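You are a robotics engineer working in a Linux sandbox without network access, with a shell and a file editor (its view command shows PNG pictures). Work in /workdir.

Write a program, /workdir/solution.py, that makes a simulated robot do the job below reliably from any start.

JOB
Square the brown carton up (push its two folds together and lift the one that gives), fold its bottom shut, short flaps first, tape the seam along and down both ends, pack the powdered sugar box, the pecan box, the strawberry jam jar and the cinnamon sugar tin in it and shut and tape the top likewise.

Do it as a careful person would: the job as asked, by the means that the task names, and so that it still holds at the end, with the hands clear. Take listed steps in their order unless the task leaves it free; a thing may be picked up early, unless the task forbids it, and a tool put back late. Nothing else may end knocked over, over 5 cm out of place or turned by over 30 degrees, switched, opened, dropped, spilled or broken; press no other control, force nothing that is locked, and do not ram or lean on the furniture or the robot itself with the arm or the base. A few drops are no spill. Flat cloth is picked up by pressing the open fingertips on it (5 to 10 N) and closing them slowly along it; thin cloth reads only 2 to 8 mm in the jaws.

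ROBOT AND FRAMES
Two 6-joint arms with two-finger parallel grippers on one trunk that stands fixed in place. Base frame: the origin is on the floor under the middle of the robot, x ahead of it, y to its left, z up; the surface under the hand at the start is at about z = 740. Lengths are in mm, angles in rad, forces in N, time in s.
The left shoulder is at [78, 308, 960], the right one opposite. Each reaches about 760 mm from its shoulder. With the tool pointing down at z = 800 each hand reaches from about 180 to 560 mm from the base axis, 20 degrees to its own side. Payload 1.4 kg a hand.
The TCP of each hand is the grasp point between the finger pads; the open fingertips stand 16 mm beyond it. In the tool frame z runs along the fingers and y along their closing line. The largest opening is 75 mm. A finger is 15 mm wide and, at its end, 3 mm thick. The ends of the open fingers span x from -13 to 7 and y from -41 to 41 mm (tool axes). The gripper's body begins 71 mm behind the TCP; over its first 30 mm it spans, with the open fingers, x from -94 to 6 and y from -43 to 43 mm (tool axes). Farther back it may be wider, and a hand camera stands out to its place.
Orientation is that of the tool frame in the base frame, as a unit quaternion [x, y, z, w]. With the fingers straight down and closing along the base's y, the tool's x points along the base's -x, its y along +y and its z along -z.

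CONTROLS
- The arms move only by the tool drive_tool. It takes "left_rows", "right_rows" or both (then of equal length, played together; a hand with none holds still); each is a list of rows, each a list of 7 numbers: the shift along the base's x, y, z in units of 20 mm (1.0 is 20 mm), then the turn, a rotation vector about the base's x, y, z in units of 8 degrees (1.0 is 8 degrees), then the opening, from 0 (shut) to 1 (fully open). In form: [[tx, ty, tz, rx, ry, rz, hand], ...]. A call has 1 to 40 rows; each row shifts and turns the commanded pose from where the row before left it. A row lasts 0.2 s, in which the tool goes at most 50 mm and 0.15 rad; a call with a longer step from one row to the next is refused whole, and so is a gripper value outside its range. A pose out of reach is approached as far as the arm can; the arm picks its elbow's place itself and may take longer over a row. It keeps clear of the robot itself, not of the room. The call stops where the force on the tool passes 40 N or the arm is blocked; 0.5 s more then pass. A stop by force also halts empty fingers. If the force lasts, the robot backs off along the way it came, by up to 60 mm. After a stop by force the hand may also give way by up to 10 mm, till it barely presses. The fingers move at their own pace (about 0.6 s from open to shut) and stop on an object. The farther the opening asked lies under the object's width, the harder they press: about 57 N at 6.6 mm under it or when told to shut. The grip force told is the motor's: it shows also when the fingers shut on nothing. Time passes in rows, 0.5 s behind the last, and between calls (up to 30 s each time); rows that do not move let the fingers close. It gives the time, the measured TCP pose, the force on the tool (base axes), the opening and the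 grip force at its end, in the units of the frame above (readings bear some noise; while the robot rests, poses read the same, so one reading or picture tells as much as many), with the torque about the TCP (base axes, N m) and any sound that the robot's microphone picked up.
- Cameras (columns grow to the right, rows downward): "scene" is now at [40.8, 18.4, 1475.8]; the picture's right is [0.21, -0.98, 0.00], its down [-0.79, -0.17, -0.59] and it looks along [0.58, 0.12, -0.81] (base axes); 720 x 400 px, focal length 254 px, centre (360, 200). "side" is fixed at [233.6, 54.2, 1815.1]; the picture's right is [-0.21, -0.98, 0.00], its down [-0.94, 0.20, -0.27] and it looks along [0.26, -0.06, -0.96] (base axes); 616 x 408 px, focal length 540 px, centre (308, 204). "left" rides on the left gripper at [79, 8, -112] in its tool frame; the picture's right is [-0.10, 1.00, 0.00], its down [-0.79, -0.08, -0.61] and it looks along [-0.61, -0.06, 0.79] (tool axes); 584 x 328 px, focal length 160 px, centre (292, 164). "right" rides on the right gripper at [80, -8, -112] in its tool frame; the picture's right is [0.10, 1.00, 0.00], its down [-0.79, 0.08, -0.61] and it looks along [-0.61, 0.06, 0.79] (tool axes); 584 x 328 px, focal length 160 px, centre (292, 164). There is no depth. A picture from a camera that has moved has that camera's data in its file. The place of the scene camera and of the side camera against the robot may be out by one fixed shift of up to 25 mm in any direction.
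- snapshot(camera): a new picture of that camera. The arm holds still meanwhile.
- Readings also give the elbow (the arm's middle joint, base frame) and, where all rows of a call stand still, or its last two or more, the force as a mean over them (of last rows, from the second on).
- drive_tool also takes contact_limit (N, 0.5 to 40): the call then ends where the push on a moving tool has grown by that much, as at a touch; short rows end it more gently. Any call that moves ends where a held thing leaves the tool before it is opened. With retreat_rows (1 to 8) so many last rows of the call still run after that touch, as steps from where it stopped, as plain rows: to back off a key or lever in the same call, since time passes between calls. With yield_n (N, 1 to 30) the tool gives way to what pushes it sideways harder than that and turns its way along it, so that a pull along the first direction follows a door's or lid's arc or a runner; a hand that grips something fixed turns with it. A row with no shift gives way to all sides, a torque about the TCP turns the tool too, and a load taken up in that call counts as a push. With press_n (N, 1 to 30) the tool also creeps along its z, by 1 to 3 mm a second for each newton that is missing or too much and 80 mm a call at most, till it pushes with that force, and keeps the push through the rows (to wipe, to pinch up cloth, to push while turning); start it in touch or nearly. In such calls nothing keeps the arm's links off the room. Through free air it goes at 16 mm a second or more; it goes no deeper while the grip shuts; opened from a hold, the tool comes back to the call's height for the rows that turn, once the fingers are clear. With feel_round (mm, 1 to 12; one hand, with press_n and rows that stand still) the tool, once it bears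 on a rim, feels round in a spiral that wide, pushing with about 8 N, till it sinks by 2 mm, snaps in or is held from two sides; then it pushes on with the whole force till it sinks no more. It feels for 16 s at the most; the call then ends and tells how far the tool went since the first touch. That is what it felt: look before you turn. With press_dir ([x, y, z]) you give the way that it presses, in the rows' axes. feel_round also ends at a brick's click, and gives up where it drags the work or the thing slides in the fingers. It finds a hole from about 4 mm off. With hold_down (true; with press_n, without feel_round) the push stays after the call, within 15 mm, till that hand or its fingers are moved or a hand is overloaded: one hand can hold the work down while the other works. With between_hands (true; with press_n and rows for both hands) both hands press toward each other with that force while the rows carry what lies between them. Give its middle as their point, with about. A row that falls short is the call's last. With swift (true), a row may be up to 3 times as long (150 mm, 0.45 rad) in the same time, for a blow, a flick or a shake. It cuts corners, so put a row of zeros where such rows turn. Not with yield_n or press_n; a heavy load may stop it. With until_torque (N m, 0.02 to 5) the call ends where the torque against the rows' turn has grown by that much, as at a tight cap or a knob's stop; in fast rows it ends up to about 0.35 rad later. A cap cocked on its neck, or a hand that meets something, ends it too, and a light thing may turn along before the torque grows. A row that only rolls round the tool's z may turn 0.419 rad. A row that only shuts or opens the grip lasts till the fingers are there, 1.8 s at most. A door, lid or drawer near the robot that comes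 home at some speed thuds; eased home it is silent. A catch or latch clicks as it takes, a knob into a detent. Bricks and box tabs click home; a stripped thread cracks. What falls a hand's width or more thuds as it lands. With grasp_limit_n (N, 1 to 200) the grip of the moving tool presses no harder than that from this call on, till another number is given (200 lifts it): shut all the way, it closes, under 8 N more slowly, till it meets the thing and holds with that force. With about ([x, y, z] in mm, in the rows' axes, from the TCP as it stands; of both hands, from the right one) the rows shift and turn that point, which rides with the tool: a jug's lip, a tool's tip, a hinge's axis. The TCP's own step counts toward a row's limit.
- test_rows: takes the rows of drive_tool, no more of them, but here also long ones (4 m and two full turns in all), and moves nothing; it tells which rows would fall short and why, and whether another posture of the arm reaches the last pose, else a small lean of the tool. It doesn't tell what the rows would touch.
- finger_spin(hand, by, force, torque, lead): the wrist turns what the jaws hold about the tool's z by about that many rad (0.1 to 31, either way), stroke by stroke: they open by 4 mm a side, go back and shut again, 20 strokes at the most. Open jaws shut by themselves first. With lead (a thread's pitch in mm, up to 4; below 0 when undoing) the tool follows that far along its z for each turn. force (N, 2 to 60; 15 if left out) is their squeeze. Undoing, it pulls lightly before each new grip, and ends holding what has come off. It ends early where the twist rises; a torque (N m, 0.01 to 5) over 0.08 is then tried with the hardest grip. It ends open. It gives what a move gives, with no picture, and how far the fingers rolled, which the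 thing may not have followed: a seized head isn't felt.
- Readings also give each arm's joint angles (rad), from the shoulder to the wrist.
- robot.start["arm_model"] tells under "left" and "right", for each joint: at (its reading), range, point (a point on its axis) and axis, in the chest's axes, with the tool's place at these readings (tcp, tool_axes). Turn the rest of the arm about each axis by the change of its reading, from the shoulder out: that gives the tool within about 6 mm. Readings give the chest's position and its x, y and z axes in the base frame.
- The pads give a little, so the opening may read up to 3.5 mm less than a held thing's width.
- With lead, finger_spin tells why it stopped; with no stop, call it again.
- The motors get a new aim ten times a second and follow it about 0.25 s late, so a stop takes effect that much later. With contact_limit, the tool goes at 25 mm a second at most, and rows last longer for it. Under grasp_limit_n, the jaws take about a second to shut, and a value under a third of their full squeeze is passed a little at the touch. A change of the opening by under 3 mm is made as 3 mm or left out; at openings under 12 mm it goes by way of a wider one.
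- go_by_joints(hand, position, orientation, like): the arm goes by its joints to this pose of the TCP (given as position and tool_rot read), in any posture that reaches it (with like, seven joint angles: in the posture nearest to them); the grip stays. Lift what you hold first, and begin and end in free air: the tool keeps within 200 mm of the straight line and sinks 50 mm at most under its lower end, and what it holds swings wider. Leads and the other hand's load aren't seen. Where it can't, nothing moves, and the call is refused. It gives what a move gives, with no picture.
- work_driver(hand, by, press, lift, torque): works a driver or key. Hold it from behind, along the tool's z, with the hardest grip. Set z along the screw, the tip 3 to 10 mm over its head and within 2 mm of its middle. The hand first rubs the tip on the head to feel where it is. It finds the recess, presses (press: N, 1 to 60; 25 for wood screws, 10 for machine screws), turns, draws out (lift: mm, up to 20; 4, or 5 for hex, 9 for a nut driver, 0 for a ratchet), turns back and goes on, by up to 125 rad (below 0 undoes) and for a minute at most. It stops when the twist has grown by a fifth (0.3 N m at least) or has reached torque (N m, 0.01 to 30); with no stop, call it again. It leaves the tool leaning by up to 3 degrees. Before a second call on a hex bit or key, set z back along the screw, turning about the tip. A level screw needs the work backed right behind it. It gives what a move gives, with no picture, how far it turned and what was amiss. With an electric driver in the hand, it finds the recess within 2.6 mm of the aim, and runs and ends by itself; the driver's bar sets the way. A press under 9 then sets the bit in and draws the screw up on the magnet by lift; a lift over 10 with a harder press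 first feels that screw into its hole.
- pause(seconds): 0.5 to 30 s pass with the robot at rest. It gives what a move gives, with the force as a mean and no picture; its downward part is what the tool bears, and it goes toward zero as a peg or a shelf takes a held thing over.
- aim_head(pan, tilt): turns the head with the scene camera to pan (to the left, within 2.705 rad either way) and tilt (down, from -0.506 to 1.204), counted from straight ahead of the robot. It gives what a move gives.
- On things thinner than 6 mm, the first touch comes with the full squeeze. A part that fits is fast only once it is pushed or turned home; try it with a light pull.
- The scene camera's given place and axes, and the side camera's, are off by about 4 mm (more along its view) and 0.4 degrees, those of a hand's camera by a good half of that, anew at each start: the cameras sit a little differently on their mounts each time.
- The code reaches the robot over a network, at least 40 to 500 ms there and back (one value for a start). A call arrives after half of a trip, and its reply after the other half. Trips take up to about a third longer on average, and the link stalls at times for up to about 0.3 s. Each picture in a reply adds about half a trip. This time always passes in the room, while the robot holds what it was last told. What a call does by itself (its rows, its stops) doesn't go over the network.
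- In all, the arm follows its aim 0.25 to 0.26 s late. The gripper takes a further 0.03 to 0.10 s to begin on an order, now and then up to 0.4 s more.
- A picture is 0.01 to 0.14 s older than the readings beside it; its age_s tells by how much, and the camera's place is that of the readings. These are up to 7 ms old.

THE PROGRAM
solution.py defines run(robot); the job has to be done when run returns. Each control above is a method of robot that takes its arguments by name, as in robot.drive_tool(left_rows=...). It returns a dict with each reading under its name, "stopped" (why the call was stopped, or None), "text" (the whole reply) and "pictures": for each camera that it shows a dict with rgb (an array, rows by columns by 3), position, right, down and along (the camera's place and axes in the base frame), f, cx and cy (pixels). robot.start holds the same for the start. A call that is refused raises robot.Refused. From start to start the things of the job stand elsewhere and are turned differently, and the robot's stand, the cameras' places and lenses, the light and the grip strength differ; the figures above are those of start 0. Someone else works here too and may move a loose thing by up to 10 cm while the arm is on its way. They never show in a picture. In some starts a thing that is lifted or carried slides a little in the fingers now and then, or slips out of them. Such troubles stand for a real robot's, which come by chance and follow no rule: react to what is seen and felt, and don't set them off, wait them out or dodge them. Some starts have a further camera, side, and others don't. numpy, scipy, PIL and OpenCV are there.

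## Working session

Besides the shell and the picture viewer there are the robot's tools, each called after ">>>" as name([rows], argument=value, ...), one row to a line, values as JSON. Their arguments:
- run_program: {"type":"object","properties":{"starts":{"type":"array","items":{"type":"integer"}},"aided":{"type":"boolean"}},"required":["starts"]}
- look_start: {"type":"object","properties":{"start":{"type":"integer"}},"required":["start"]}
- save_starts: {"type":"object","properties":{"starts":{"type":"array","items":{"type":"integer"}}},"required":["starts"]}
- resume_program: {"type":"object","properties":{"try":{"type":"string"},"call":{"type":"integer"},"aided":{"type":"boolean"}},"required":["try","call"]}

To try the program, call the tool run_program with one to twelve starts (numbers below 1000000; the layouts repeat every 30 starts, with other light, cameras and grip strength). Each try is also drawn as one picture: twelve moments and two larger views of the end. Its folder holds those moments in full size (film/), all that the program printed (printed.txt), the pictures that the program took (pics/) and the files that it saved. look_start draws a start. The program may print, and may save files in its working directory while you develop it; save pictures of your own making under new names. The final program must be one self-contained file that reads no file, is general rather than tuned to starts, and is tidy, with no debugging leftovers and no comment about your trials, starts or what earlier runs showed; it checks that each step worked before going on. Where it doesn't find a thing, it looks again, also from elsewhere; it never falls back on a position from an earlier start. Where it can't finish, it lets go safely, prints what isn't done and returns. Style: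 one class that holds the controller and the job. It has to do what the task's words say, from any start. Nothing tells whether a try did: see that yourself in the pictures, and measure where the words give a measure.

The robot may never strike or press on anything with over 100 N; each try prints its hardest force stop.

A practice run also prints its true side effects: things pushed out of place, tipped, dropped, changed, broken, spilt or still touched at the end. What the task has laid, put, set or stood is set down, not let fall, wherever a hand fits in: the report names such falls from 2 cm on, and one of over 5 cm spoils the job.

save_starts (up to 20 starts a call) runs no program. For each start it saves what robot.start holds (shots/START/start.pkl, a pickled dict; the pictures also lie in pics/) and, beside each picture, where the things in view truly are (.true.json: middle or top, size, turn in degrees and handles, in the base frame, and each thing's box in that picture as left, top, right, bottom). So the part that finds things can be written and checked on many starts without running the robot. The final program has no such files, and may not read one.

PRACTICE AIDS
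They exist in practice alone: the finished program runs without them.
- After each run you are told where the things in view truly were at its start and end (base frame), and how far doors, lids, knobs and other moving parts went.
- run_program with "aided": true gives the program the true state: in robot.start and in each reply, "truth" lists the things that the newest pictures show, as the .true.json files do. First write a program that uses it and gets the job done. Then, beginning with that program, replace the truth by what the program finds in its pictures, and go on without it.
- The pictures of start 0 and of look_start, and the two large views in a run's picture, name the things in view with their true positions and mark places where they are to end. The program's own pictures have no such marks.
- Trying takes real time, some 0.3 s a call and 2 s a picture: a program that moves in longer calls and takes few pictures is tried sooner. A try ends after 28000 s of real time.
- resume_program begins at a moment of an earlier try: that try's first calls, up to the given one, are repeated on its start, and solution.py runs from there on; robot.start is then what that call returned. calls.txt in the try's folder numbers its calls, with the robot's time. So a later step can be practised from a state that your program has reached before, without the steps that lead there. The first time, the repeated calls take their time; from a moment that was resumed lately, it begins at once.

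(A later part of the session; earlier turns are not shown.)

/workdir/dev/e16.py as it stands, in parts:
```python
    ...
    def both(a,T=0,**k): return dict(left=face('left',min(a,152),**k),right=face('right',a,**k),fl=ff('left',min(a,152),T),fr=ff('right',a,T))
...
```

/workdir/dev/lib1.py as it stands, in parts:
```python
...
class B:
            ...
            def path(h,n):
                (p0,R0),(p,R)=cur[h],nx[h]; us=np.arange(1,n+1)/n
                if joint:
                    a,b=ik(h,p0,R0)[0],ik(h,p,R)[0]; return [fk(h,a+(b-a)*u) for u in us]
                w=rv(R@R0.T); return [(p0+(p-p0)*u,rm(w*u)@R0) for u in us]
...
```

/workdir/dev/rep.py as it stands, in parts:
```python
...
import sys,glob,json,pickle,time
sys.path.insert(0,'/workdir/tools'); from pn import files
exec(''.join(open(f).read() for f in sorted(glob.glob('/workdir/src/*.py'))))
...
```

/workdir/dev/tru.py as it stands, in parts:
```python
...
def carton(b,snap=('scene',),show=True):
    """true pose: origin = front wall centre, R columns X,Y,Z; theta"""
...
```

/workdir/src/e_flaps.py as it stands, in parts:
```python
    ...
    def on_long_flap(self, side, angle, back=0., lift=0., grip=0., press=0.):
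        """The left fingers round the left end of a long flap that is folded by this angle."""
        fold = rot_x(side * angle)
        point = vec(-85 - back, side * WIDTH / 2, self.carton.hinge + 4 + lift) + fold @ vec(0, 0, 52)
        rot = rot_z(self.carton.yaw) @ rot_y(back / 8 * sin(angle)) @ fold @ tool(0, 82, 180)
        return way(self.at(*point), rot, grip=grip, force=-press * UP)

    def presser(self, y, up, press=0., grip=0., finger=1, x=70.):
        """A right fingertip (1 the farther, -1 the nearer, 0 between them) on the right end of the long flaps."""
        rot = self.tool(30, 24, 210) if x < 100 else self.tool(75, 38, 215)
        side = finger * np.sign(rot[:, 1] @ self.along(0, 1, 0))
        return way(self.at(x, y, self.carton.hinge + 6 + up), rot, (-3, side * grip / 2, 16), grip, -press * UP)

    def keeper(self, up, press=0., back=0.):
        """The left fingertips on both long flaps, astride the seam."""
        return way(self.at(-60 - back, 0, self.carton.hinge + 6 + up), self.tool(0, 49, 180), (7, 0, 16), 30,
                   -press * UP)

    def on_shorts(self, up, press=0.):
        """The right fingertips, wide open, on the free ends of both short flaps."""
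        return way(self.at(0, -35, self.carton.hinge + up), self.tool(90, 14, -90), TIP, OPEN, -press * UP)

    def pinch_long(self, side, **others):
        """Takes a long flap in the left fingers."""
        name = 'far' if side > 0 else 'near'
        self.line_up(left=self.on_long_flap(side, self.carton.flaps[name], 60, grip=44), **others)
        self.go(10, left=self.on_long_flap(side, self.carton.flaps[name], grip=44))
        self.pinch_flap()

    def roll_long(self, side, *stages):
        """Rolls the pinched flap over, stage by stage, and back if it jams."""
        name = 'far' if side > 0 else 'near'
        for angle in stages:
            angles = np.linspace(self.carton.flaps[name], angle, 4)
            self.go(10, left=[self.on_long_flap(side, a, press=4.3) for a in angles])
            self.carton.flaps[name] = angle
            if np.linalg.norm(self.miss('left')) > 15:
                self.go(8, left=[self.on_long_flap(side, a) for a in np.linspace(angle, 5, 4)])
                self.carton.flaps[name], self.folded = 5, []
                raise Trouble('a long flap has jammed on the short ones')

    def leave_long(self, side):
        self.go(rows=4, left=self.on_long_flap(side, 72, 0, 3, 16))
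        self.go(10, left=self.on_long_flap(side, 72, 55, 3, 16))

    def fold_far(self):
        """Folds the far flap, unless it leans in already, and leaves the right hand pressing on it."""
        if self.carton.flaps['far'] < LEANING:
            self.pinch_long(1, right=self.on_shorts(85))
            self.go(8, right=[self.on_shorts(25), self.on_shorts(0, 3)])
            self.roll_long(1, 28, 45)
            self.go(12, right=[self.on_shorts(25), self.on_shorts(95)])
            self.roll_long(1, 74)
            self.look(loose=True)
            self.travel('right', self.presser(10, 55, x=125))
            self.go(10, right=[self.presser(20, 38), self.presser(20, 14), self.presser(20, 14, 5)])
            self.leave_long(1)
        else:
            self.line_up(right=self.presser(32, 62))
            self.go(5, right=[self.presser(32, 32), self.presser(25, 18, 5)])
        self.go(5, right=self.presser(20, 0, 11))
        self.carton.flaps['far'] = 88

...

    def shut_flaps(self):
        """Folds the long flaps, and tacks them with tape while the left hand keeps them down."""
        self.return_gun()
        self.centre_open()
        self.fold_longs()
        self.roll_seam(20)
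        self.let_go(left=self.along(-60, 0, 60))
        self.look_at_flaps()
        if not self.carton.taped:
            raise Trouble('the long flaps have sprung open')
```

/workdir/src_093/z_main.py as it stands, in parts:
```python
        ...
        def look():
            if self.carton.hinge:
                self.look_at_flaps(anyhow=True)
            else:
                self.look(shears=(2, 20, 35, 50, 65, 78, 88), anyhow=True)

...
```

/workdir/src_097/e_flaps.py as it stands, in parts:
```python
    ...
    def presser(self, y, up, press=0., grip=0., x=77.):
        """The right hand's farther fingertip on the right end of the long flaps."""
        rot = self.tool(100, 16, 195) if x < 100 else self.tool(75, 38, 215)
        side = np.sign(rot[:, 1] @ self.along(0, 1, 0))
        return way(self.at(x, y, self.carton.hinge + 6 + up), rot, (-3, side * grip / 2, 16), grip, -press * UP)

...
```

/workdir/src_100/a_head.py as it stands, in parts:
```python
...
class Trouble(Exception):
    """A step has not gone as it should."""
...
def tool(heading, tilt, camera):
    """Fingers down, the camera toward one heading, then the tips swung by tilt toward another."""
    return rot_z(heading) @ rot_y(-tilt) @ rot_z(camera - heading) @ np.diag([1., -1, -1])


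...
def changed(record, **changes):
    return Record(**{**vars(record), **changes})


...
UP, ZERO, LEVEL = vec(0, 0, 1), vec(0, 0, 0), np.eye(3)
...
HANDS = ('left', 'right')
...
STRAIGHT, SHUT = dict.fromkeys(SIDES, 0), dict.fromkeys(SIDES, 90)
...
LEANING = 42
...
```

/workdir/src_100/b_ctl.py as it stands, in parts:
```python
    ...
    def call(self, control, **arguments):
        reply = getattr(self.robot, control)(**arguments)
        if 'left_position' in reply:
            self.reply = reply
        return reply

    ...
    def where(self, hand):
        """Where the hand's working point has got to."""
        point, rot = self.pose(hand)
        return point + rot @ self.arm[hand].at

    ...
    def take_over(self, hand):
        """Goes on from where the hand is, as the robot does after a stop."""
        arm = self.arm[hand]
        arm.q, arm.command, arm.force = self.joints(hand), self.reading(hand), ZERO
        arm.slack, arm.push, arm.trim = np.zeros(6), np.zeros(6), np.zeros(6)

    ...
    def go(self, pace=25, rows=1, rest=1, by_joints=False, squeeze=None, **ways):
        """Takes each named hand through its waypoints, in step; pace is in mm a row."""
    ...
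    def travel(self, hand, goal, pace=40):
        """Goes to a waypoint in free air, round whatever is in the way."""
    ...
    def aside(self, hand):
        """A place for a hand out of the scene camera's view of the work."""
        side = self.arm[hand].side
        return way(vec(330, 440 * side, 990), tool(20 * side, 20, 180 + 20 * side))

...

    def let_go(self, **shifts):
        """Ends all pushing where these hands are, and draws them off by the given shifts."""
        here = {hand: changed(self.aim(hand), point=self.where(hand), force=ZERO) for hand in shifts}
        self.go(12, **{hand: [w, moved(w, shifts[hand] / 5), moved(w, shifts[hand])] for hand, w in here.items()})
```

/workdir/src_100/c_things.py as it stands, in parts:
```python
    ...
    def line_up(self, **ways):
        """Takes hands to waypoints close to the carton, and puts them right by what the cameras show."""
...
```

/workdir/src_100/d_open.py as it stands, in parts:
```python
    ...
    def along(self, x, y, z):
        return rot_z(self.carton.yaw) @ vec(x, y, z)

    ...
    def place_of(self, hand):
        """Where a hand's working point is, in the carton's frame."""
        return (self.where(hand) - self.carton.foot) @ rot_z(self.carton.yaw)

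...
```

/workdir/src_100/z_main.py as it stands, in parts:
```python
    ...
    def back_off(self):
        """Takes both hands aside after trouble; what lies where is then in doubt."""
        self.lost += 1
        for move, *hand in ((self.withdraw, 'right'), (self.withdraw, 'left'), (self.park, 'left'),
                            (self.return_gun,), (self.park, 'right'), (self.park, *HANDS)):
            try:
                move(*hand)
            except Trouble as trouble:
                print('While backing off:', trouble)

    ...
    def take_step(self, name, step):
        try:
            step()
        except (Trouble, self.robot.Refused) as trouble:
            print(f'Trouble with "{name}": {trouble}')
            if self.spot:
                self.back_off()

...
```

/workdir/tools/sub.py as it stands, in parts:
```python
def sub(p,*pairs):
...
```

```bash
cd /workdir; cat > /tmp/e5.py <<'E'
import sys; sys.path.insert(0,'/workdir/tools')
from sub import sub
sub('src/e_flaps.py',
("finger=1, x=70.)","finger=1, x=77.)"),
("rot = self.tool(30, 24, 210) if x < 100","rot = self.tool(100, 16, 195) if x < 100"),
(("    def fold_far(self","    def shut_flaps(self"),'''    def fold_long(self, side):
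        """Folds a long flap, and leaves the right hand pressing on it."""
        self.pinch_long(side, right=self.on_shorts(85) if side > 0 else self.presser(10, 75, x=125))
        if side > 0:
            self.go(8, right=[self.on_shorts(25), self.on_shorts(0, 3)])
            self.roll_long(side, 28, 45)
            self.go(12, right=[self.on_shorts(25), self.on_shorts(95)])
        self.roll_long(side, 45, 74)
        self.look(loose=True)
        self.travel('right', self.presser(10 * side, 55, x=125))
        self.go(10, right=[self.presser(20 * side, *stop) for stop in ((38, 0), (14, 0), (14, 5))])
        self.leave_long(side)
        self.go(5, right=self.presser(20 * side, 0, 11))
        self.carton.flaps['far' if side > 0 else 'near'] = 88
        self.look()

    def add_near(self):
        """Folds the near flap too; the right hand spreads its fingers from the far flap over both."""
        self.pinch_long(-1)
        self.roll_long(-1, 35, 74)
        self.go(6, right=[self.presser(24, 42, 2, grip) for grip in (0, 14, 30, 44)], rows=2)
        self.go(6, right=[self.presser(-22, 18, 2, 44, -1), self.presser(-22, 12, 8, 44, -1)])
        self.leave_long(-1)
        self.go(5, right=self.presser(0, -5, 16, 44, 0))
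        self.go(12, left=[self.on_long_flap(-1, 72, 75, 40, 16), self.keeper(45, back=30)])

    def press_both(self):
        """Folds whichever long flap is still upright, and presses both down from where they spring back to."""
        for side, name in ((1, 'far'), (-1, 'near')):
            if self.carton.flaps[name] < LEANING:
                self.fold_long(side)
                self.let_go(left=self.along(-20, 0, 50), right=UP * 70)
                self.look(flaps=[name])
        self.line_up(right=self.presser(0, 72, 0, 72, 0))
        self.go(4, rows=3, right=[self.presser(0, up, press, grip, 0) for up, press, grip in
                                  ((38, 0, 72), (26, 5, 66), (14, 10, 54), (-5, 16, 44))])
        self.carton.flaps.update(near=88, far=88)
        self.travel('left', self.keeper(45, back=30))

    def fold_longs(self):
        """Folds both long flaps, the right hand holding each in turn, and leaves the left one on both."""
        if max(self.carton.flaps['near'], self.carton.flaps['far']) < LEANING:
            self.fold_long(1)
            self.add_near()
        else:
            self.press_both()
        self.carton = changed(self.carton, flaps=dict(SHUT), taped=True)
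        self.go(12, left=self.keeper(22))
        self.look('left')
        if self.place_of('right')[2] > self.carton.hinge + 20 or abs(self.place_of('right')[1]) > 16:
            raise Trouble('the right fingers are not on both long flaps')
        self.go(5, left=self.keeper(0))
        self.go(rows=5, left=self.keeper(0, 9), right=self.presser(0, -5, 0, 44, 0))
        self.go(12, right=[self.presser(0, 25, 0, 44, 0), self.presser(0, 55, 0, 44, x=125)])

'''),
("""        for angle in stages:
            angles""","""        for angle in (angle for angle in stages if angle > self.carton.flaps[name]):
            angles"""),
)
sub('src/b_ctl.py',
("    def let_go(self, **shifts):",'''    def flee(self, hand):
        """Has the robot find its own way aside for an empty hand that is stuck close to its trunk."""
        goal = self.aside(hand)
        if not self.arm[hand].cargo and np.linalg.norm(self.where(hand) - goal.point) > 60:
            self.call('go_by_joints', hand=hand, position=goal.point.tolist(),
                      orientation=Rotation.from_matrix(goal.rot).as_quat().tolist())
            self.take_over(hand)

    def let_go(self, **shifts):'''))
sub('src/z_main.py',
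("""(self.park, 'right'), (self.park, *HANDS)):""","""(self.park, 'right'), (self.park, *HANDS), (self.flee, 'left'),
                            (self.flee, 'right')):"""),
("            except Trouble as trouble:\n                print('While","            except (Trouble, self.robot.Refused) as trouble:\n                print('While"))
E
python3 /tmp/e5.py; tools/mk2.sh "bad=2,stop='tape the bottom'"; tools/lg.sh 100 63 89 110 175; tools/lg.sh 100 81 591 640 150 | cut -d'|' -f1
```

```text
#96 push_tube:10 r(7,-90,185) e(2,-2,-1) F(0,0,2) w0 | c 490,-99,73 yaw -84 th 80 
  #98 look s66 err(8,10,0,1) 
  #104 look s62 l50 l(-66,-145,180)d(0,0,0) err(9,9,0,1) 
#105 raise_tube:7 l(6,-114,148) e(0,-1,2) F(1,1,-1) w60 | c 515,-137,56 yaw -90 th 48 
#106 pinch_flap:1 l(6,-113,147) e(-1,0,1) F(2,2,-1) w0 | c 515,-126,64 yaw -90 th 59 
!! TROUBLE the left fingers have missed the flap
#107 let_go:withdraw l(-78,-155,193) e(2,-1,2) F(2,2,-1) w0 | c 515,-126,64 yaw -90 th 59 
== find the carton again 0 (call 108)
  #109 look s63 err(6,12,-1,1) 
== square the carton up 1 (call 109)
   choose_backstop 5 None
  #118 look s63 l59 r68 l(-120,2,55)d(-1,1,1) r(196,-1,180)d(4,-1,1) err(6,12,-1,1) 
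  #125 look s63 l61 r66 l(-120,0,21)d(0,1,0) r(193,0,145)d(0,-1,0) err(6,12,0,1) 
#591 stow:14 r(-53,-4,213) e(-4,-4,-2) F(1,-1,3) w61 jar(-34,-19,29) h2,54 
== pack the things 7 (call 591)
   chosen cinnamon sugar tin (390,104,744) right None of 1
#595 pick:5 r(-326,125,91) e(-5,-7,-2) F(3,-1,6) w75 tin(-320,129,24) h4,40 
  #599 look_at cinna r66/46 d(17,10,21) (11,0,0)
#600 pick:5 r(-321,139,55) e(-4,2,0) F(2,-1,4) w75 tin(-320,129,24) h4,40 
  #604 look_at cinna r74/46 d(1,-5,2) (8,0,0)
#605 pick:10 r(-320,131,24) e(-1,-4,-9) F(1,-1,4) w75 tin(-320,129,24) h4,40 
#609 pick:12 r(-320,136,39) e(-1,1,6) F(0,1,-2) w54 tin(-321,131,24) h4,40 
#610 pick:17 r(-318,131,88) e(1,-4,-5) F(1,-1,2) w54 tin(-321,128,73) h52,41 
#612 stow:3 r(49,-3,188) e(0,-2,-2) F(-1,-1,2) w54 tin(40,0,177) h153,47 
  #617 look s61 r62 r(51,5,189)d(0,4,-1) err(5,3,0,0) 
#619 stow:6 r(49,-20,87) e(0,5,2) F(0,-1,1) w54 tin(40,-23,79) h57,43 
#620 stow:7 r(50,-20,69) e(1,5,9) F(1,-1,-2) w54 tin(41,-24,61) h39,43 
#621 stow:8 r(53,-18,65) e(4,7,17) F(1,0,-7) w54 tin(46,-21,60) h38,43 
!! TROUBLE the cinnamon sugar tin does not come down in the carton
#622 let_go:withdraw r(54,-23,137) e(1,-5,2) F(0,0,-2) w54 tin(44,-24,128) h105,46 
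== find the carton again 2 (call 623)
  #624 look s66 err(4,3,0,0) n=0/-1 f=-1/-1
== pack the things 8 (call 624)
#626 stow:3 r(51,-3,188) e(2,-3,-2) F(-2,-1,3) w54 tin(42,-2,178) h154,47 
  #631 look s66 r65 r(52,5,188)d(4,5,-1) err(4,3,0,0) 
#633 stow:6 r(49,-23,85) e(0,2,0) F(-1,-1,2) w54 tin(36,-27,77) h55,44 
#634 stow:7 r(50,-21,67) e(1,4,7) F(0,-1,-2) w54 tin(38,-27,61) h38,45 
#635 stow:8 r(53,-21,62) e(4,4,14) F(1,0,-7) w54 tin(42,-25,58) h38,41 
#636 stow:13 r(43,-21,45) e(-6,2,-3) F(0,-1,1) w66 tin(36,-26,47) h12,69 
#637 stow:14 r(46,-5,212) e(-3,-5,-3) F(1,0,0) w66 tin(37,-39,35) h7,56 
== fold the short top flaps 0 (call 637)
#640 take_ends:3 l(-132,1,77) e(-3,1,-2) F(1,0,-1) w0 r(128,-4,78) e(-1,-4,-1) F(-1,0,0) w75 
  #647 look s62 l67 r67 l(-127,24,77)d(-2,6,-3) r(136,11,83)d(3,4,0) err(4,3,0,0) 
  #654 look s61 l68 r66 l(-128,-2,76)d(2,-1,-3) r(124,-2,76)d(1,2,1) err(5,3,0,0) 
```

>>> resume_program(try="100_start53", call=199, aided=true)

```text
start 53: the program ran to its end; ended at 691 s after 139 calls; force stops 1, the hardest at 40 N; side effects: gc gun is still touched; picture: runs/101_start53/film.png
truly, at the start (base frame, mm): powdered sugar box middle [483.0, -59.0, 762.0], turned 90.0 degrees; brown carton inside top [460.0, -227.0, 813.0], turned -109.0 degrees; pecan box middle [483.0, 37.0, 760.0], turned 90.0 degrees; strawberry jam jar middle [385.0, -59.0, 766.0], turned 90.0 degrees; cinnamon sugar tin middle [385.0, 37.0, 764.0], turned 90.0 degrees; brown carton back bottom flap middle [376.0, -347.0, 751.0], turned to 0.0 degrees (shut 90.0, open 0.0); yellow napkin middle [486.0, 499.0, 764.0], its own corners [[453.0, 529.0, 741.0], [474.0, 381.0, 745.0], [515.0, 525.0, 799.0], [494.0, 623.0, 729.0]], 22%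 lying open; brown carton back wall middle [463.0, -376.0, 751.0], turned to 178.0 degrees (shut 90.0, open 0.0); brown carton front bottom flap middle [421.0, -214.0, 742.0], turned to 0.0 degrees (shut 90.0, open 0.0); brown carton left bottom flap middle [434.0, -187.0, 748.0], turned to 0.0 degrees (shut 90.0, open 0.0); brown carton left wall middle [517.0, -215.0, 748.0], turned to 2.0 degrees (shut 90.0, open 0.0); brown carton back top flap middle [549.0, -405.0, 751.0], turned to 0.0 degrees (shut 90.0, open 0.0); brown carton front top flap middle [594.0, -272.0, 742.0], turned to 0.0 degrees (shut 90.0, open 0.0); brown carton left top flap middle [600.0, -243.0, 748.0], turned to 0.0 degrees (shut 90.0, open 0.0); toppings tray middle [435.0, -11.0, 746.0], turned 90.0 degrees; red tape gun middle [502.0, -590.0, 769.0], turned 5.0 degrees
truly, at the end (base frame, mm): brown carton middle [355.0, -282.0, 866.0], turned -60.0 degrees; powdered sugar box middle [483.0, -59.0, 762.0], turned 90.0 degrees; brown carton inside top [417.0, -247.0, 916.0], turned -60.0 degrees; pecan box middle [483.0, 37.0, 760.0], turned 90.0 degrees; strawberry jam jar middle [385.0, -59.0, 766.0], turned 90.0 degrees; cinnamon sugar tin middle [385.0, 37.0, 764.0], turned 90.0 degrees; red tape gun middle [515.0, -412.0, 1125.0], turned 122.0 degrees; brown carton left bottom flap middle [385.0, -193.0, 918.0], turned to 90.0 degrees (shut 90.0, open 0.0); brown carton left wall middle [369.0, -161.0, 866.0], turned to 87.2 degrees (shut 90.0, open 0.0); brown carton front bottom flap middle [386.0, -265.0, 922.0], turned to 90.3 degrees (shut 90.0, open 0.0); brown carton back bottom flap middle [452.0, -235.0, 922.0], turned to 90.3 degrees (shut 90.0, open 0.0); brown carton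 back wall middle [483.0, -217.0, 866.0], turned to 92.8 degrees (shut 90.0, open 0.0); brown carton left top flap middle [369.0, -161.0, 779.0], turned to 0.0 degrees (shut 90.0, open 0.0); brown carton front top flap middle [355.0, -283.0, 775.0], turned to -0.7 degrees (shut 90.0, open 0.0); brown carton back top flap middle [482.0, -218.0, 775.0], turned to 2.0 degrees (shut 90.0, open 0.0); toppings tray middle [435.0, -11.0, 746.0], turned 90.0 degrees
truly, parts that move: brown carton back bottom flap turns from 90 (shut) to 0 (open) degrees: 0 at the start, -3 to 90.3 on the way, 90.3 at the end; brown carton back wall turns from 90 (shut) to 0 (open) degrees: 178 at the start, 45 to 178 on the way, 92.8 at the end; brown carton front bottom flap turns from 90 (shut) to 0 (open) degrees: 0 at the start, -1.5 to 90.4 on the way, 90.3 at the end; brown carton left bottom flap turns from 90 (shut) to 0 (open) degrees: 0 at the start, -0.3 to 157.9 on the way, 90 at the end; brown carton left wall turns from 90 (shut) to 0 (open) degrees: 2 at the start, 2 to 135 on the way, 87.2 at the end; brown carton back top flap turns from 90 (shut) to 0 (open) degrees: 0 at the start, 0 to 7.1 on the way, 2 at the end; brown carton front top flap turns from 90 (shut) to 0 (open) degrees: 0 at the start, -2.4 to 2.9 on the way, -0.7 at the end; brown carton left top flap turns from 90 (shut) to 0 (open) degrees: 0 at the start, 0 to 0 on the way, 0 at the end
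Trouble with "fold the long bottom flaps": stopped in row 8 (left hand): the arm was blocked (hand on something outside); the commanded pose is now the measured one
Trouble with "fold the long bottom flaps": stopped in row 8 (left hand): the arm was blocked (hand on something outside); the commanded pose is now the measured one
folo@200! fica@259 folo@260! fica@298 folo@299 end@339 real 178s cpu 29 | c 419,-250,126 yaw -60 th 87
```

```bash
cd /workdir; ls; wc src/*.py; cat runs/101_start53/log.txt | cut -c1-220 | head -150
```

```text
dev
pics
runs
shots
solution.py
src
src_090
src_091
src_092
src_093
src_094
src_095
src_096
src_097
src_100
start0
tools
view
   257   1514  10271 src/a_head.py
   364   2553  20204 src/b_ctl.py
   252   1973  16436 src/c_see.py
   309   1949  17144 src/c_things.py
   342   2346  19621 src/d_open.py
   164   1025   8968 src/e_flaps.py
   198   1108  10088 src/f_tape.py
    96    583   5259 src/g_flip.py
   146   1043   8576 src/h_pack.py
    89    505   4746 src/z_main.py
  2217  14599 121313 total
== fold the long bottom flaps 0 (call 200)
#203 take_ends:3 l(-128,6,139) e(1,6,-9) F(-1,0,-3) w0 r(124,-4,146) e(-5,-4,-3) F(0,-1,3) w75 | c 368,-273,126 yaw -46 th 87 bB=50 lB=85
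  #210 look s61 l53 r65 l(-128,0,145)d(2,1,-2) r(129,-3,145)d(1,-5,-3) err(4,3,0,1) 
#212 take_ends:5 l(-108,6,132) e(-4,6,-17) F(-1,0,-1) w0 r(101,0,149) e(-3,0,0) F(0,-1,1) w75 | c 368,-272,126 yaw -46 th 87 bB=50 lB=85 rB=89
#213 take_ends:6 l(-106,6,134) e(-2,6,-14) F(3,0,-1) w0 r(98,0,149) e(-6,0,1) F(-3,-1,1) w74 | c 368,-272,126 yaw -46 th 87 bB=50 lB=85 rB=89
#214 centre_open:11 l(-104,4,139) e(0,4,-9) F(4,0,-3) w0 r(101,0,148) e(-3,0,-1) F(-4,-1,1) w74 | c 416,-269,126 yaw -59 th 87 bB=50 lB=85 rB=89
#215 leave_ends:1 l(-107,6,136) e(-3,6,-12) F(1,-1,-3) w0 r(106,0,149) e(2,0,0) F(-1,-1,1) w75 | c 416,-269,126 yaw -59 th 87 bB=50 lB=85 rB=89
#216 leave_ends:2 l(-139,-35,138) e(0,5,-11) F(-1,-1,-2) w0 r(136,-43,149) e(-3,-3,1) F(0,0,1) w75 | c 416,-268,126 yaw -59 th 87 bB=50 lB=85 rB=89
  #219 look s61 err(2,4,1,-1) l=76/85
  #228 look s61 l67 r57 l(-146,-75,225)d(0,-4,2) r(121,7,255)d(2,2,-2) err(2,4,1,-1) l=77/85
#230 pinch_long:4 l(-86,-68,222) e(-1,4,-13) F(-2,0,1) w44 | c 416,-268,126 yaw -59 th 87 bB=50 lB=85 rB=89
#231 pinch_flap:1 l(-85,-68,222) e(0,4,-13) F(-2,0,2) w2 | c 420,-265,126 yaw -59 th 87 bB=50 lB=84 rB=89
#232 roll_long:5 l(-85,-40,210) e(0,-4,-9) F(0,1,-3) w2 | c 423,-263,127 yaw -61 th 89 bB=48 fB=42 lB=87 rB=87
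#233 roll_long:5 l(-85,-28,193) e(0,-6,-3) F(4,0,-4) w2 | c 423,-262,127 yaw -61 th 89 bB=48 fB=72 lB=89 rB=88 bT=5
  #234 look s59 err(-1,4,1,-1) l=79/89
#236 fold_long:10 r(73,-25,202) e(-4,-5,3) F(0,2,-8) w0 | c 424,-262,126 yaw -61 th 89 bB=48 fB=73 lB=89 rB=88 bT=5
#237 leave_long:1 l(-83,-25,202) e(2,-3,0) F(6,0,-1) w16 | c 430,-256,126 yaw -64 th 90 bB=48 fB=72 lB=89 rB=88 bT=7
#238 leave_long:2 l(-141,-19,192) e(-1,4,-10) F(7,-2,0) w16 | c 426,-258,126 yaw -64 th 89 bB=48 fB=79 lB=89 rB=89 bT=4
#239 fold_long:12 r(72,-26,185) e(-5,-6,1) F(0,2,-15) w0 | c 425,-258,126 yaw -65 th 89 bB=48 fB=90 lB=90 rB=90
  #240 look s59 err(2,5,1,-1) l=81/90
#241 let_go:press_both l(-160,-27,231) e(-1,4,-10) F(8,-1,0) w16 r(68,-29,253) e(-6,-4,-2) F(0,1,-2) w0 | c 429,-254,126 yaw -63 th 88 bB=48 fB=50 lB=88 rB=88
  #242 look s58 err(2,5,1,-1) n=52/50
  #247 look s60 r57 r(79,3,259)d(2,4,1) err(2,5,1,-1) 
#249 press_both:8 r(77,-9,190) e(0,-9,10) F(-1,3,-23) w44 | c 430,-253,126 yaw -61 th 88 bB=80 fB=90 lB=90 rB=90
#251 fold_longs:8 l(-63,6,194) e(-3,6,-12) F(-1,-1,2) w29 | c 430,-253,126 yaw -61 th 88 bB=80
  #253 look s60 l62 l(-63,6,194)d(-1,1,0) err(2,5,1,-1) f=90/80
#254 fold_longs:12 l(-49,10,191) e(11,10,6) F(-2,-1,0) w30 | c 430,-253,126 yaw -61 th 88 bB=80
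#255 fold_longs:13 l(-51,11,188) e(9,11,3) F(0,-1,-10) w30 r(74,-7,196) e(-3,-7,16) F(0,3,-5) w44 | c 431,-253,126 yaw -61 th 88 bB=85  >>stopped in row 8 (left hand): the arm was blocked (hand on something outside); the
!! TROUBLE stopped in row 8 (left hand): the arm was blocked (hand on something outside); the commanded pose is now the measured one
#256 let_go:withdraw r(84,-28,301) e(5,6,-1) F(0,0,1) w44 | c 431,-253,126 yaw -61 th 88 bB=78 fB=84
#257 let_go:withdraw l(-134,6,257) e(-8,-1,-8) F(0,0,1) w29 | c 422,-247,126 yaw -59 th 88 bB=51 fB=53 rB=88
== find the carton again 0 (call 259)
  #260 look s59 err(3,5,1,-1) n=54/53 f=53/51
== fold the long bottom flaps 1 (call 260)
#263 take_ends:3 l(-136,-2,140) e(-7,-2,-9) F(18,3,-12) w0 r(127,0,146) e(-2,0,-3) F(0,0,1) w75 | c 422,-247,126 yaw -59 th 88 bB=51 fB=53 lB=89 rB=88
  #270 look s55 l54 r63 l(-127,-2,150)d(2,-1,1) r(131,-5,145)d(1,-4,-3) err(3,5,1,0) 
#272 take_ends:5 l(-110,0,138) e(-6,0,-11) F(1,0,-1) w0 r(103,-1,151) e(-1,-1,3) F(0,0,0) w75 | c 422,-247,126 yaw -59 th 88 bB=51 fB=53 lB=89 rB=88
#273 take_ends:6 l(-106,0,144) e(-2,0,-5) F(4,0,-1) w0 r(98,-2,151) e(-6,-2,2) F(-4,1,0) w74 | c 421,-246,126 yaw -58 th 88 bB=50 fB=53 lB=89 rB=88
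#274 centre_open:11 l(-107,-3,142) e(-3,-3,-6) F(6,1,-2) w0 r(97,2,150) e(-7,2,2) F(-3,-1,1) w75 | c 419,-261,126 yaw -63 th 88 bB=50 fB=53 lB=89 rB=88
#275 leave_ends:1 l(-110,-2,137) e(-6,-2,-11) F(3,1,-2) w0 r(105,2,148) e(1,2,0) F(0,-1,0) w75 | c 419,-261,126 yaw -63 th 88 bB=50 fB=53 lB=89 rB=88
#276 leave_ends:2 l(-144,-44,143) e(-5,-4,-6) F(15,4,-10) w0 r(136,-42,150) e(-3,-2,2) F(0,0,0) w75 | c 419,-262,126 yaw -63 th 88 bB=50 fB=53 lB=89 rB=88
  #279 look s59 err(3,5,1,-1) 
  #286 look s59 r59 r(78,6,258)d(0,5,2) err(3,5,1,-1) 
#288 press_both:8 r(78,-5,191) e(1,-5,11) F(0,2,-22) w44 | c 420,-260,126 yaw -62 th 87 bB=79 fB=90 lB=90 rB=90
#290 fold_longs:8 l(-67,-8,198) e(-7,-8,-9) F(0,1,2) w30 | c 420,-260,126 yaw -62 th 87 bB=79
  #292 look s59 l63 l(-66,-11,197)d(0,-2,-1) err(3,5,1,-1) f=90/79
#293 fold_longs:12 l(-54,0,192) e(6,0,8) F(0,0,-1) w30 | c 420,-260,126 yaw -62 th 87 bB=80
#294 fold_longs:13 l(-59,-1,185) e(1,-1,1) F(-1,0,-8) w30 r(77,-3,196) e(0,-3,17) F(0,2,-5) w44 | c 421,-260,126 yaw -62 th 87   >>stopped in row 8 (left hand): the arm was blocked (hand on something outside); the comman
!! TROUBLE stopped in row 8 (left hand): the arm was blocked (hand on something outside); the commanded pose is now the measured one
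#295 let_go:withdraw r(81,-32,301) e(1,0,-1) F(0,0,-1) w44 | c 421,-260,126 yaw -62 th 87 bB=82 fB=83
#296 let_go:withdraw l(-136,-2,260) e(-7,-1,-5) F(0,0,1) w30 | c 417,-253,126 yaw -61 th 87 bB=52 fB=53
== find the carton again 1 (call 298)
  #299 look s59 err(3,5,1,-1) n=54/53 f=54/52
== fold the long bottom flaps 2 (call 299)
  #306 look s61 r61 r(77,3,253)d(1,4,1) err(3,5,1,-1) 
#308 press_both:8 r(79,-5,191) e(2,-5,11) F(-1,3,-24) w44 | c 417,-251,126 yaw -60 th 87 bB=79 fB=90 lB=90 rB=90
#310 fold_longs:8 l(-63,-6,201) e(-3,-6,-5) F(0,1,0) w30 | c 417,-251,126 yaw -60 th 87 bB=79
  #312 look s59 l62 l(-62,-7,201)d(-1,0,-1) err(2,5,0,-1) f=90/79
#313 fold_longs:12 l(-52,-1,194) e(8,-1,10) F(0,0,-1) w30 | c 417,-251,126 yaw -60 th 87 bB=79
#314 fold_longs:13 l(-63,-3,180) e(-3,-3,-4) F(1,0,-9) w30 r(79,0,196) e(2,0,16) F(0,2,-6) w44 | c 419,-250,126 yaw -60 th 87 bT=3
#315 fold_longs:14 r(124,0,241) e(-1,0,1) F(0,0,0) w44 | c 419,-250,126 yaw -60 th 87 
  #316 look s61 err(3,5,0,-1) 
   tape scene {} .
  #318 look_at tape  r80/68 d(2,2,-2) (14,3,1)
#319 take_gun:8 r(413,-268,68) e(-1,1,-1) F(-1,-1,1) w75 | c 419,-250,126 yaw -60 th 87 
  #322 look_at tape  r81/67 d(0,1,-1) (13,2,2)
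#323 take_gun:11 r(420,-267,30) e(2,2,1) F(0,0,0) w75 | c 419,-250,126 yaw -60 th 87 
#324 take_gun:14 r(422,-269,31) e(4,0,2) F(-1,0,0) w22 | c 419,-250,126 yaw -60 th 87 
#325 take_gun:21 r(405,-271,-20) e(1,2,5) F(-1,0,0) w22 R(496,-105,-23) | c 419,-250,126 yaw -60 th 87 
  #327 hold (-1,-4,-2) (1,-1,-2)
  #329 look s63 r(95,-5,32)d(0,-6,-3) R(88,-8,37) err(3,5,1,-1) 
#331 roll_seam:6 r(89,-4,2) e(-6,-7,-9) F(0,0,-5) w22 R(81,-6,9) | c 419,-250,126 yaw -60 th 87   >>heard: rip
  #332 look s60 r(89,-2,3)d(0,2,0) R(81,-6,9) err(2,5,1,-1) 
#333 roll_seam:9 r(45,-1,4) e(-12,-6,-7) F(0,0,-5) w22 R(37,-5,10) | c 419,-250,126 yaw -60 th 87   >>heard: rip, rip
  #334 look s58 r(44,-1,3)d(-1,0,-1) R(37,-5,10) err(3,5,1,-1) 
#335 roll_seam:10 r(6,-3,4) e(-14,-9,-7) F(0,0,-6) w22 R(0,-4,10) | c 419,-250,126 yaw -60 th 87   >>heard: rip
#336 roll_seam:11 r(126,3,60) e(1,1,0) F(0,-1,0) w22 R(118,1,66) | c 419,-250,126 yaw -60 th 87   >>heard: snap
  #337 look s63 R(118,1,66) err(3,5,1,-1) 
   tape scene {} ##
#338 let_go:shut_flaps l(-128,-3,235) e(-4,0,-5) F(1,0,0) w30 R(118,1,66) | c 419,-250,126 yaw -60 th 87 
  #339 look s54 R(118,1,66) err(4,5,1,-1) n=90/90 f=90/90
```

```bash
cd /workdir; cat src/e_flaps.py
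```

```text
    # ------------------------------------------------------------------ folding the flaps

    def on_short_flap(self, side, angle, grip=OPEN, out=0., push=1.):
        """The right hand astride a short flap's crease, its inner finger bearing on the flap.

        While the flap is steep the finger's sloping back cams its edge over, so that the push is
        mostly downward and the light carton stays put.
        """
        inward = vec(-side, 0, 0)
        up_flap, off_flap = (inward * sin(angle) + UP * cos(angle),
                             UP * sin(angle) - inward * cos(angle))
        if angle < 45:
            tip = up_flap * FLAP - unit(inward + UP) * 18
        else:
            tip = up_flap * np.interp(angle, (45, 90), (FLAP - 18, 56))
        tip = vec(side * LENGTH / 2, -30, self.carton.hinge) + tip + off_flap * 3.5 + UP * out
        lean = np.interp(angle, (58, 112), (36, 0))
        rot = rot_y(-side * lean) @ tool(90, np.interp(angle, (45, 130), (14 - 7 * side, 3)), -90)
        slant = np.interp(angle, (0, 55, 90), (16, 20, 0))
        force = (inward * sin(slant) - UP * cos(slant)) * push * np.interp(
            angle, (0, 20, 45, 70, 100, 160), (3.3, 4, 6.5, 7.5, 4, 1.5))
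        return way(self.at(*tip), rot_z(self.carton.yaw) @ rot, (-3, side * (grip / 2 + 1.5), 16), grip,
                   self.along(*force))

    def fold_short(self, side):
        """Folds a short flap far into the carton, so that it springs back to level."""
        name = 'right' if side > 0 else 'left'
        self.line_up(right=self.on_short_flap(side, 0, out=35, push=0))
        self.go(6, right=self.on_short_flap(side, 0, push=0))
        for part in ((12, 25), (35, 45, 60), (75, 95)):
            self.go(5, right=[self.on_short_flap(side, angle) for angle in part])
        if side * self.miss('right')[0] > 18:
            self.let_go(right=UP * 70)
        else:
            farthest = (160, 26) if self.carton.hinge == HINGE_INVERTED else (152, 33)
            self.go(4, right=[self.on_short_flap(side, *stop) for stop in ((120, 56), (140, 44), farthest)])
            self.go(6, right=[self.on_short_flap(side, 140, 42), self.on_short_flap(side, 117, 54, push=0)])
            self.go(10, rows=2, right=[moved(self.on_short_flap(side, angle, OPEN, out, 0), self.along(-10 * side, 0, 0))
                                       for angle, out in ((105, 4), (80, 35), (45, 55))])
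            self.carton.flaps[name] = 92
        self.look('right', flaps=[name])
        if self.carton.flaps[name] > 62:
            self.folded.append(side)

    def open_shorts(self):
        """The sides of the short flaps that are still up; first the one whose push squares the carton."""
        return sorted({-1, 1} - {*self.folded}, key=lambda side: side * (90.5 - self.carton.shear))

    def fold_next_short(self):
        self.return_gun()
        self.centre_open()
        self.fold_short(self.open_shorts()[0])

    def on_long_flap(self, side, angle, back=0., lift=0., grip=0., press=0.):
        """The left fingers round the left end of a long flap that is folded by this angle."""
        fold = rot_x(side * angle)
        point = vec(-85 - back, side * WIDTH / 2, self.carton.hinge + 4 + lift) + fold @ vec(0, 0, 52)
        rot = rot_z(self.carton.yaw) @ rot_y(back / 8 * sin(angle)) @ fold @ tool(0, 82, 180)
        return way(self.at(*point), rot, grip=grip, force=-press * UP)

    def presser(self, y, up, press=0., grip=0., finger=1, x=77.):
        """A right fingertip (1 the farther, -1 the nearer, 0 between them) on the right end of the long flaps."""
        rot = self.tool(100, 16, 195) if x < 100 else self.tool(75, 38, 215)
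        side = finger * np.sign(rot[:, 1] @ self.along(0, 1, 0))
        return way(self.at(x, y, self.carton.hinge + 6 + up), rot, (-3, side * grip / 2, 16), grip, -press * UP)

    def keeper(self, up, press=0., back=0.):
        """The left fingertips on both long flaps, astride the seam."""
        return way(self.at(-60 - back, 0, self.carton.hinge + 6 + up), self.tool(0, 49, 180), (7, 0, 16), 30,
                   -press * UP)

    def on_shorts(self, up, press=0.):
        """The right fingertips, wide open, on the free ends of both short flaps."""
        return way(self.at(0, -35, self.carton.hinge + up), self.tool(90, 14, -90), TIP, OPEN, -press * UP)

    def pinch_long(self, side, **others):
        """Takes a long flap in the left fingers."""
        name = 'far' if side > 0 else 'near'
        self.line_up(left=self.on_long_flap(side, self.carton.flaps[name], 60, grip=44), **others)
        self.go(10, left=self.on_long_flap(side, self.carton.flaps[name], grip=44))
        self.pinch_flap()

    def roll_long(self, side, *stages):
        """Rolls the pinched flap over, stage by stage, and back if it jams."""
        name = 'far' if side > 0 else 'near'
        for angle in (angle for angle in stages if angle > self.carton.flaps[name]):
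            angles = np.linspace(self.carton.flaps[name], angle, 4)
            self.go(10, left=[self.on_long_flap(side, a, press=4.3) for a in angles])
            self.carton.flaps[name] = angle
            if np.linalg.norm(self.miss('left')) > 15:
                self.go(8, left=[self.on_long_flap(side, a) for a in np.linspace(angle, 5, 4)])
                self.carton.flaps[name], self.folded = 5, []
                raise Trouble('a long flap has jammed on the short ones')

    def leave_long(self, side):
        self.go(rows=4, left=self.on_long_flap(side, 72, 0, 3, 16))
        self.go(10, left=self.on_long_flap(side, 72, 55, 3, 16))

    def fold_long(self, side):
        """Folds a long flap, and leaves the right hand pressing on it."""
        self.pinch_long(side, right=self.on_shorts(85) if side > 0 else self.presser(10, 75, x=125))
        if side > 0:
            self.go(8, right=[self.on_shorts(25), self.on_shorts(0, 3)])
            self.roll_long(side, 28, 45)
            self.go(12, right=[self.on_shorts(25), self.on_shorts(95)])
        self.roll_long(side, 45, 74)
        self.look(loose=True)
        self.travel('right', self.presser(10 * side, 55, x=125))
        self.go(10, right=[self.presser(20 * side, *stop) for stop in ((38, 0), (14, 0), (14, 5))])
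        self.leave_long(side)
        self.go(5, right=self.presser(20 * side, 0, 11))
        self.carton.flaps['far' if side > 0 else 'near'] = 88
        self.look()

    def add_near(self):
        """Folds the near flap too; the right hand spreads its fingers from the far flap over both."""
        self.pinch_long(-1)
        self.roll_long(-1, 35, 74)
        self.go(6, right=[self.presser(24, 42, 2, grip) for grip in (0, 14, 30, 44)], rows=2)
        self.go(6, right=[self.presser(-22, 18, 2, 44, -1), self.presser(-22, 12, 8, 44, -1)])
        self.leave_long(-1)
        self.go(5, right=self.presser(0, -5, 16, 44, 0))
        self.go(12, left=[self.on_long_flap(-1, 72, 75, 40, 16), self.keeper(45, back=30)])

    def press_both(self):
        """Folds whichever long flap is still upright, and presses both down from where they spring back to."""
        for side, name in ((1, 'far'), (-1, 'near')):
            if self.carton.flaps[name] < LEANING:
                self.fold_long(side)
                self.let_go(left=self.along(-20, 0, 50), right=UP * 70)
                self.look(flaps=[name])
        self.line_up(right=self.presser(0, 72, 0, 72, 0))
        self.go(4, rows=3, right=[self.presser(0, up, press, grip, 0) for up, press, grip in
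                                  ((38, 0, 72), (26, 5, 66), (14, 10, 54), (-5, 16, 44))])
        self.carton.flaps.update(near=88, far=88)
        self.travel('left', self.keeper(45, back=30))

    def fold_longs(self):
        """Folds both long flaps, the right hand holding each in turn, and leaves the left one on both."""
        if max(self.carton.flaps['near'], self.carton.flaps['far']) < LEANING:
            self.fold_long(1)
            self.add_near()
        else:
            self.press_both()
        self.carton = changed(self.carton, flaps=dict(SHUT), taped=True)
        self.go(12, left=self.keeper(22))
        self.look('left')
        if self.place_of('right')[2] > self.carton.hinge + 20 or abs(self.place_of('right')[1]) > 16:
            raise Trouble('the right fingers are not on both long flaps')
        self.go(5, left=self.keeper(0))
        self.go(rows=5, left=self.keeper(0, 9), right=self.presser(0, -5, 0, 44, 0))
        self.go(12, right=[self.presser(0, 25, 0, 44, 0), self.presser(0, 55, 0, 44, x=125)])

    def shut_flaps(self):
        """Folds the long flaps, and tacks them with tape while the left hand keeps them down."""
        self.return_gun()
        self.centre_open()
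        self.fold_longs()
        self.roll_seam(20)
        self.let_go(left=self.along(-60, 0, 60))
        self.look_at_flaps()
        if not self.carton.taped:
            raise Trouble('the long flaps have sprung open')
```

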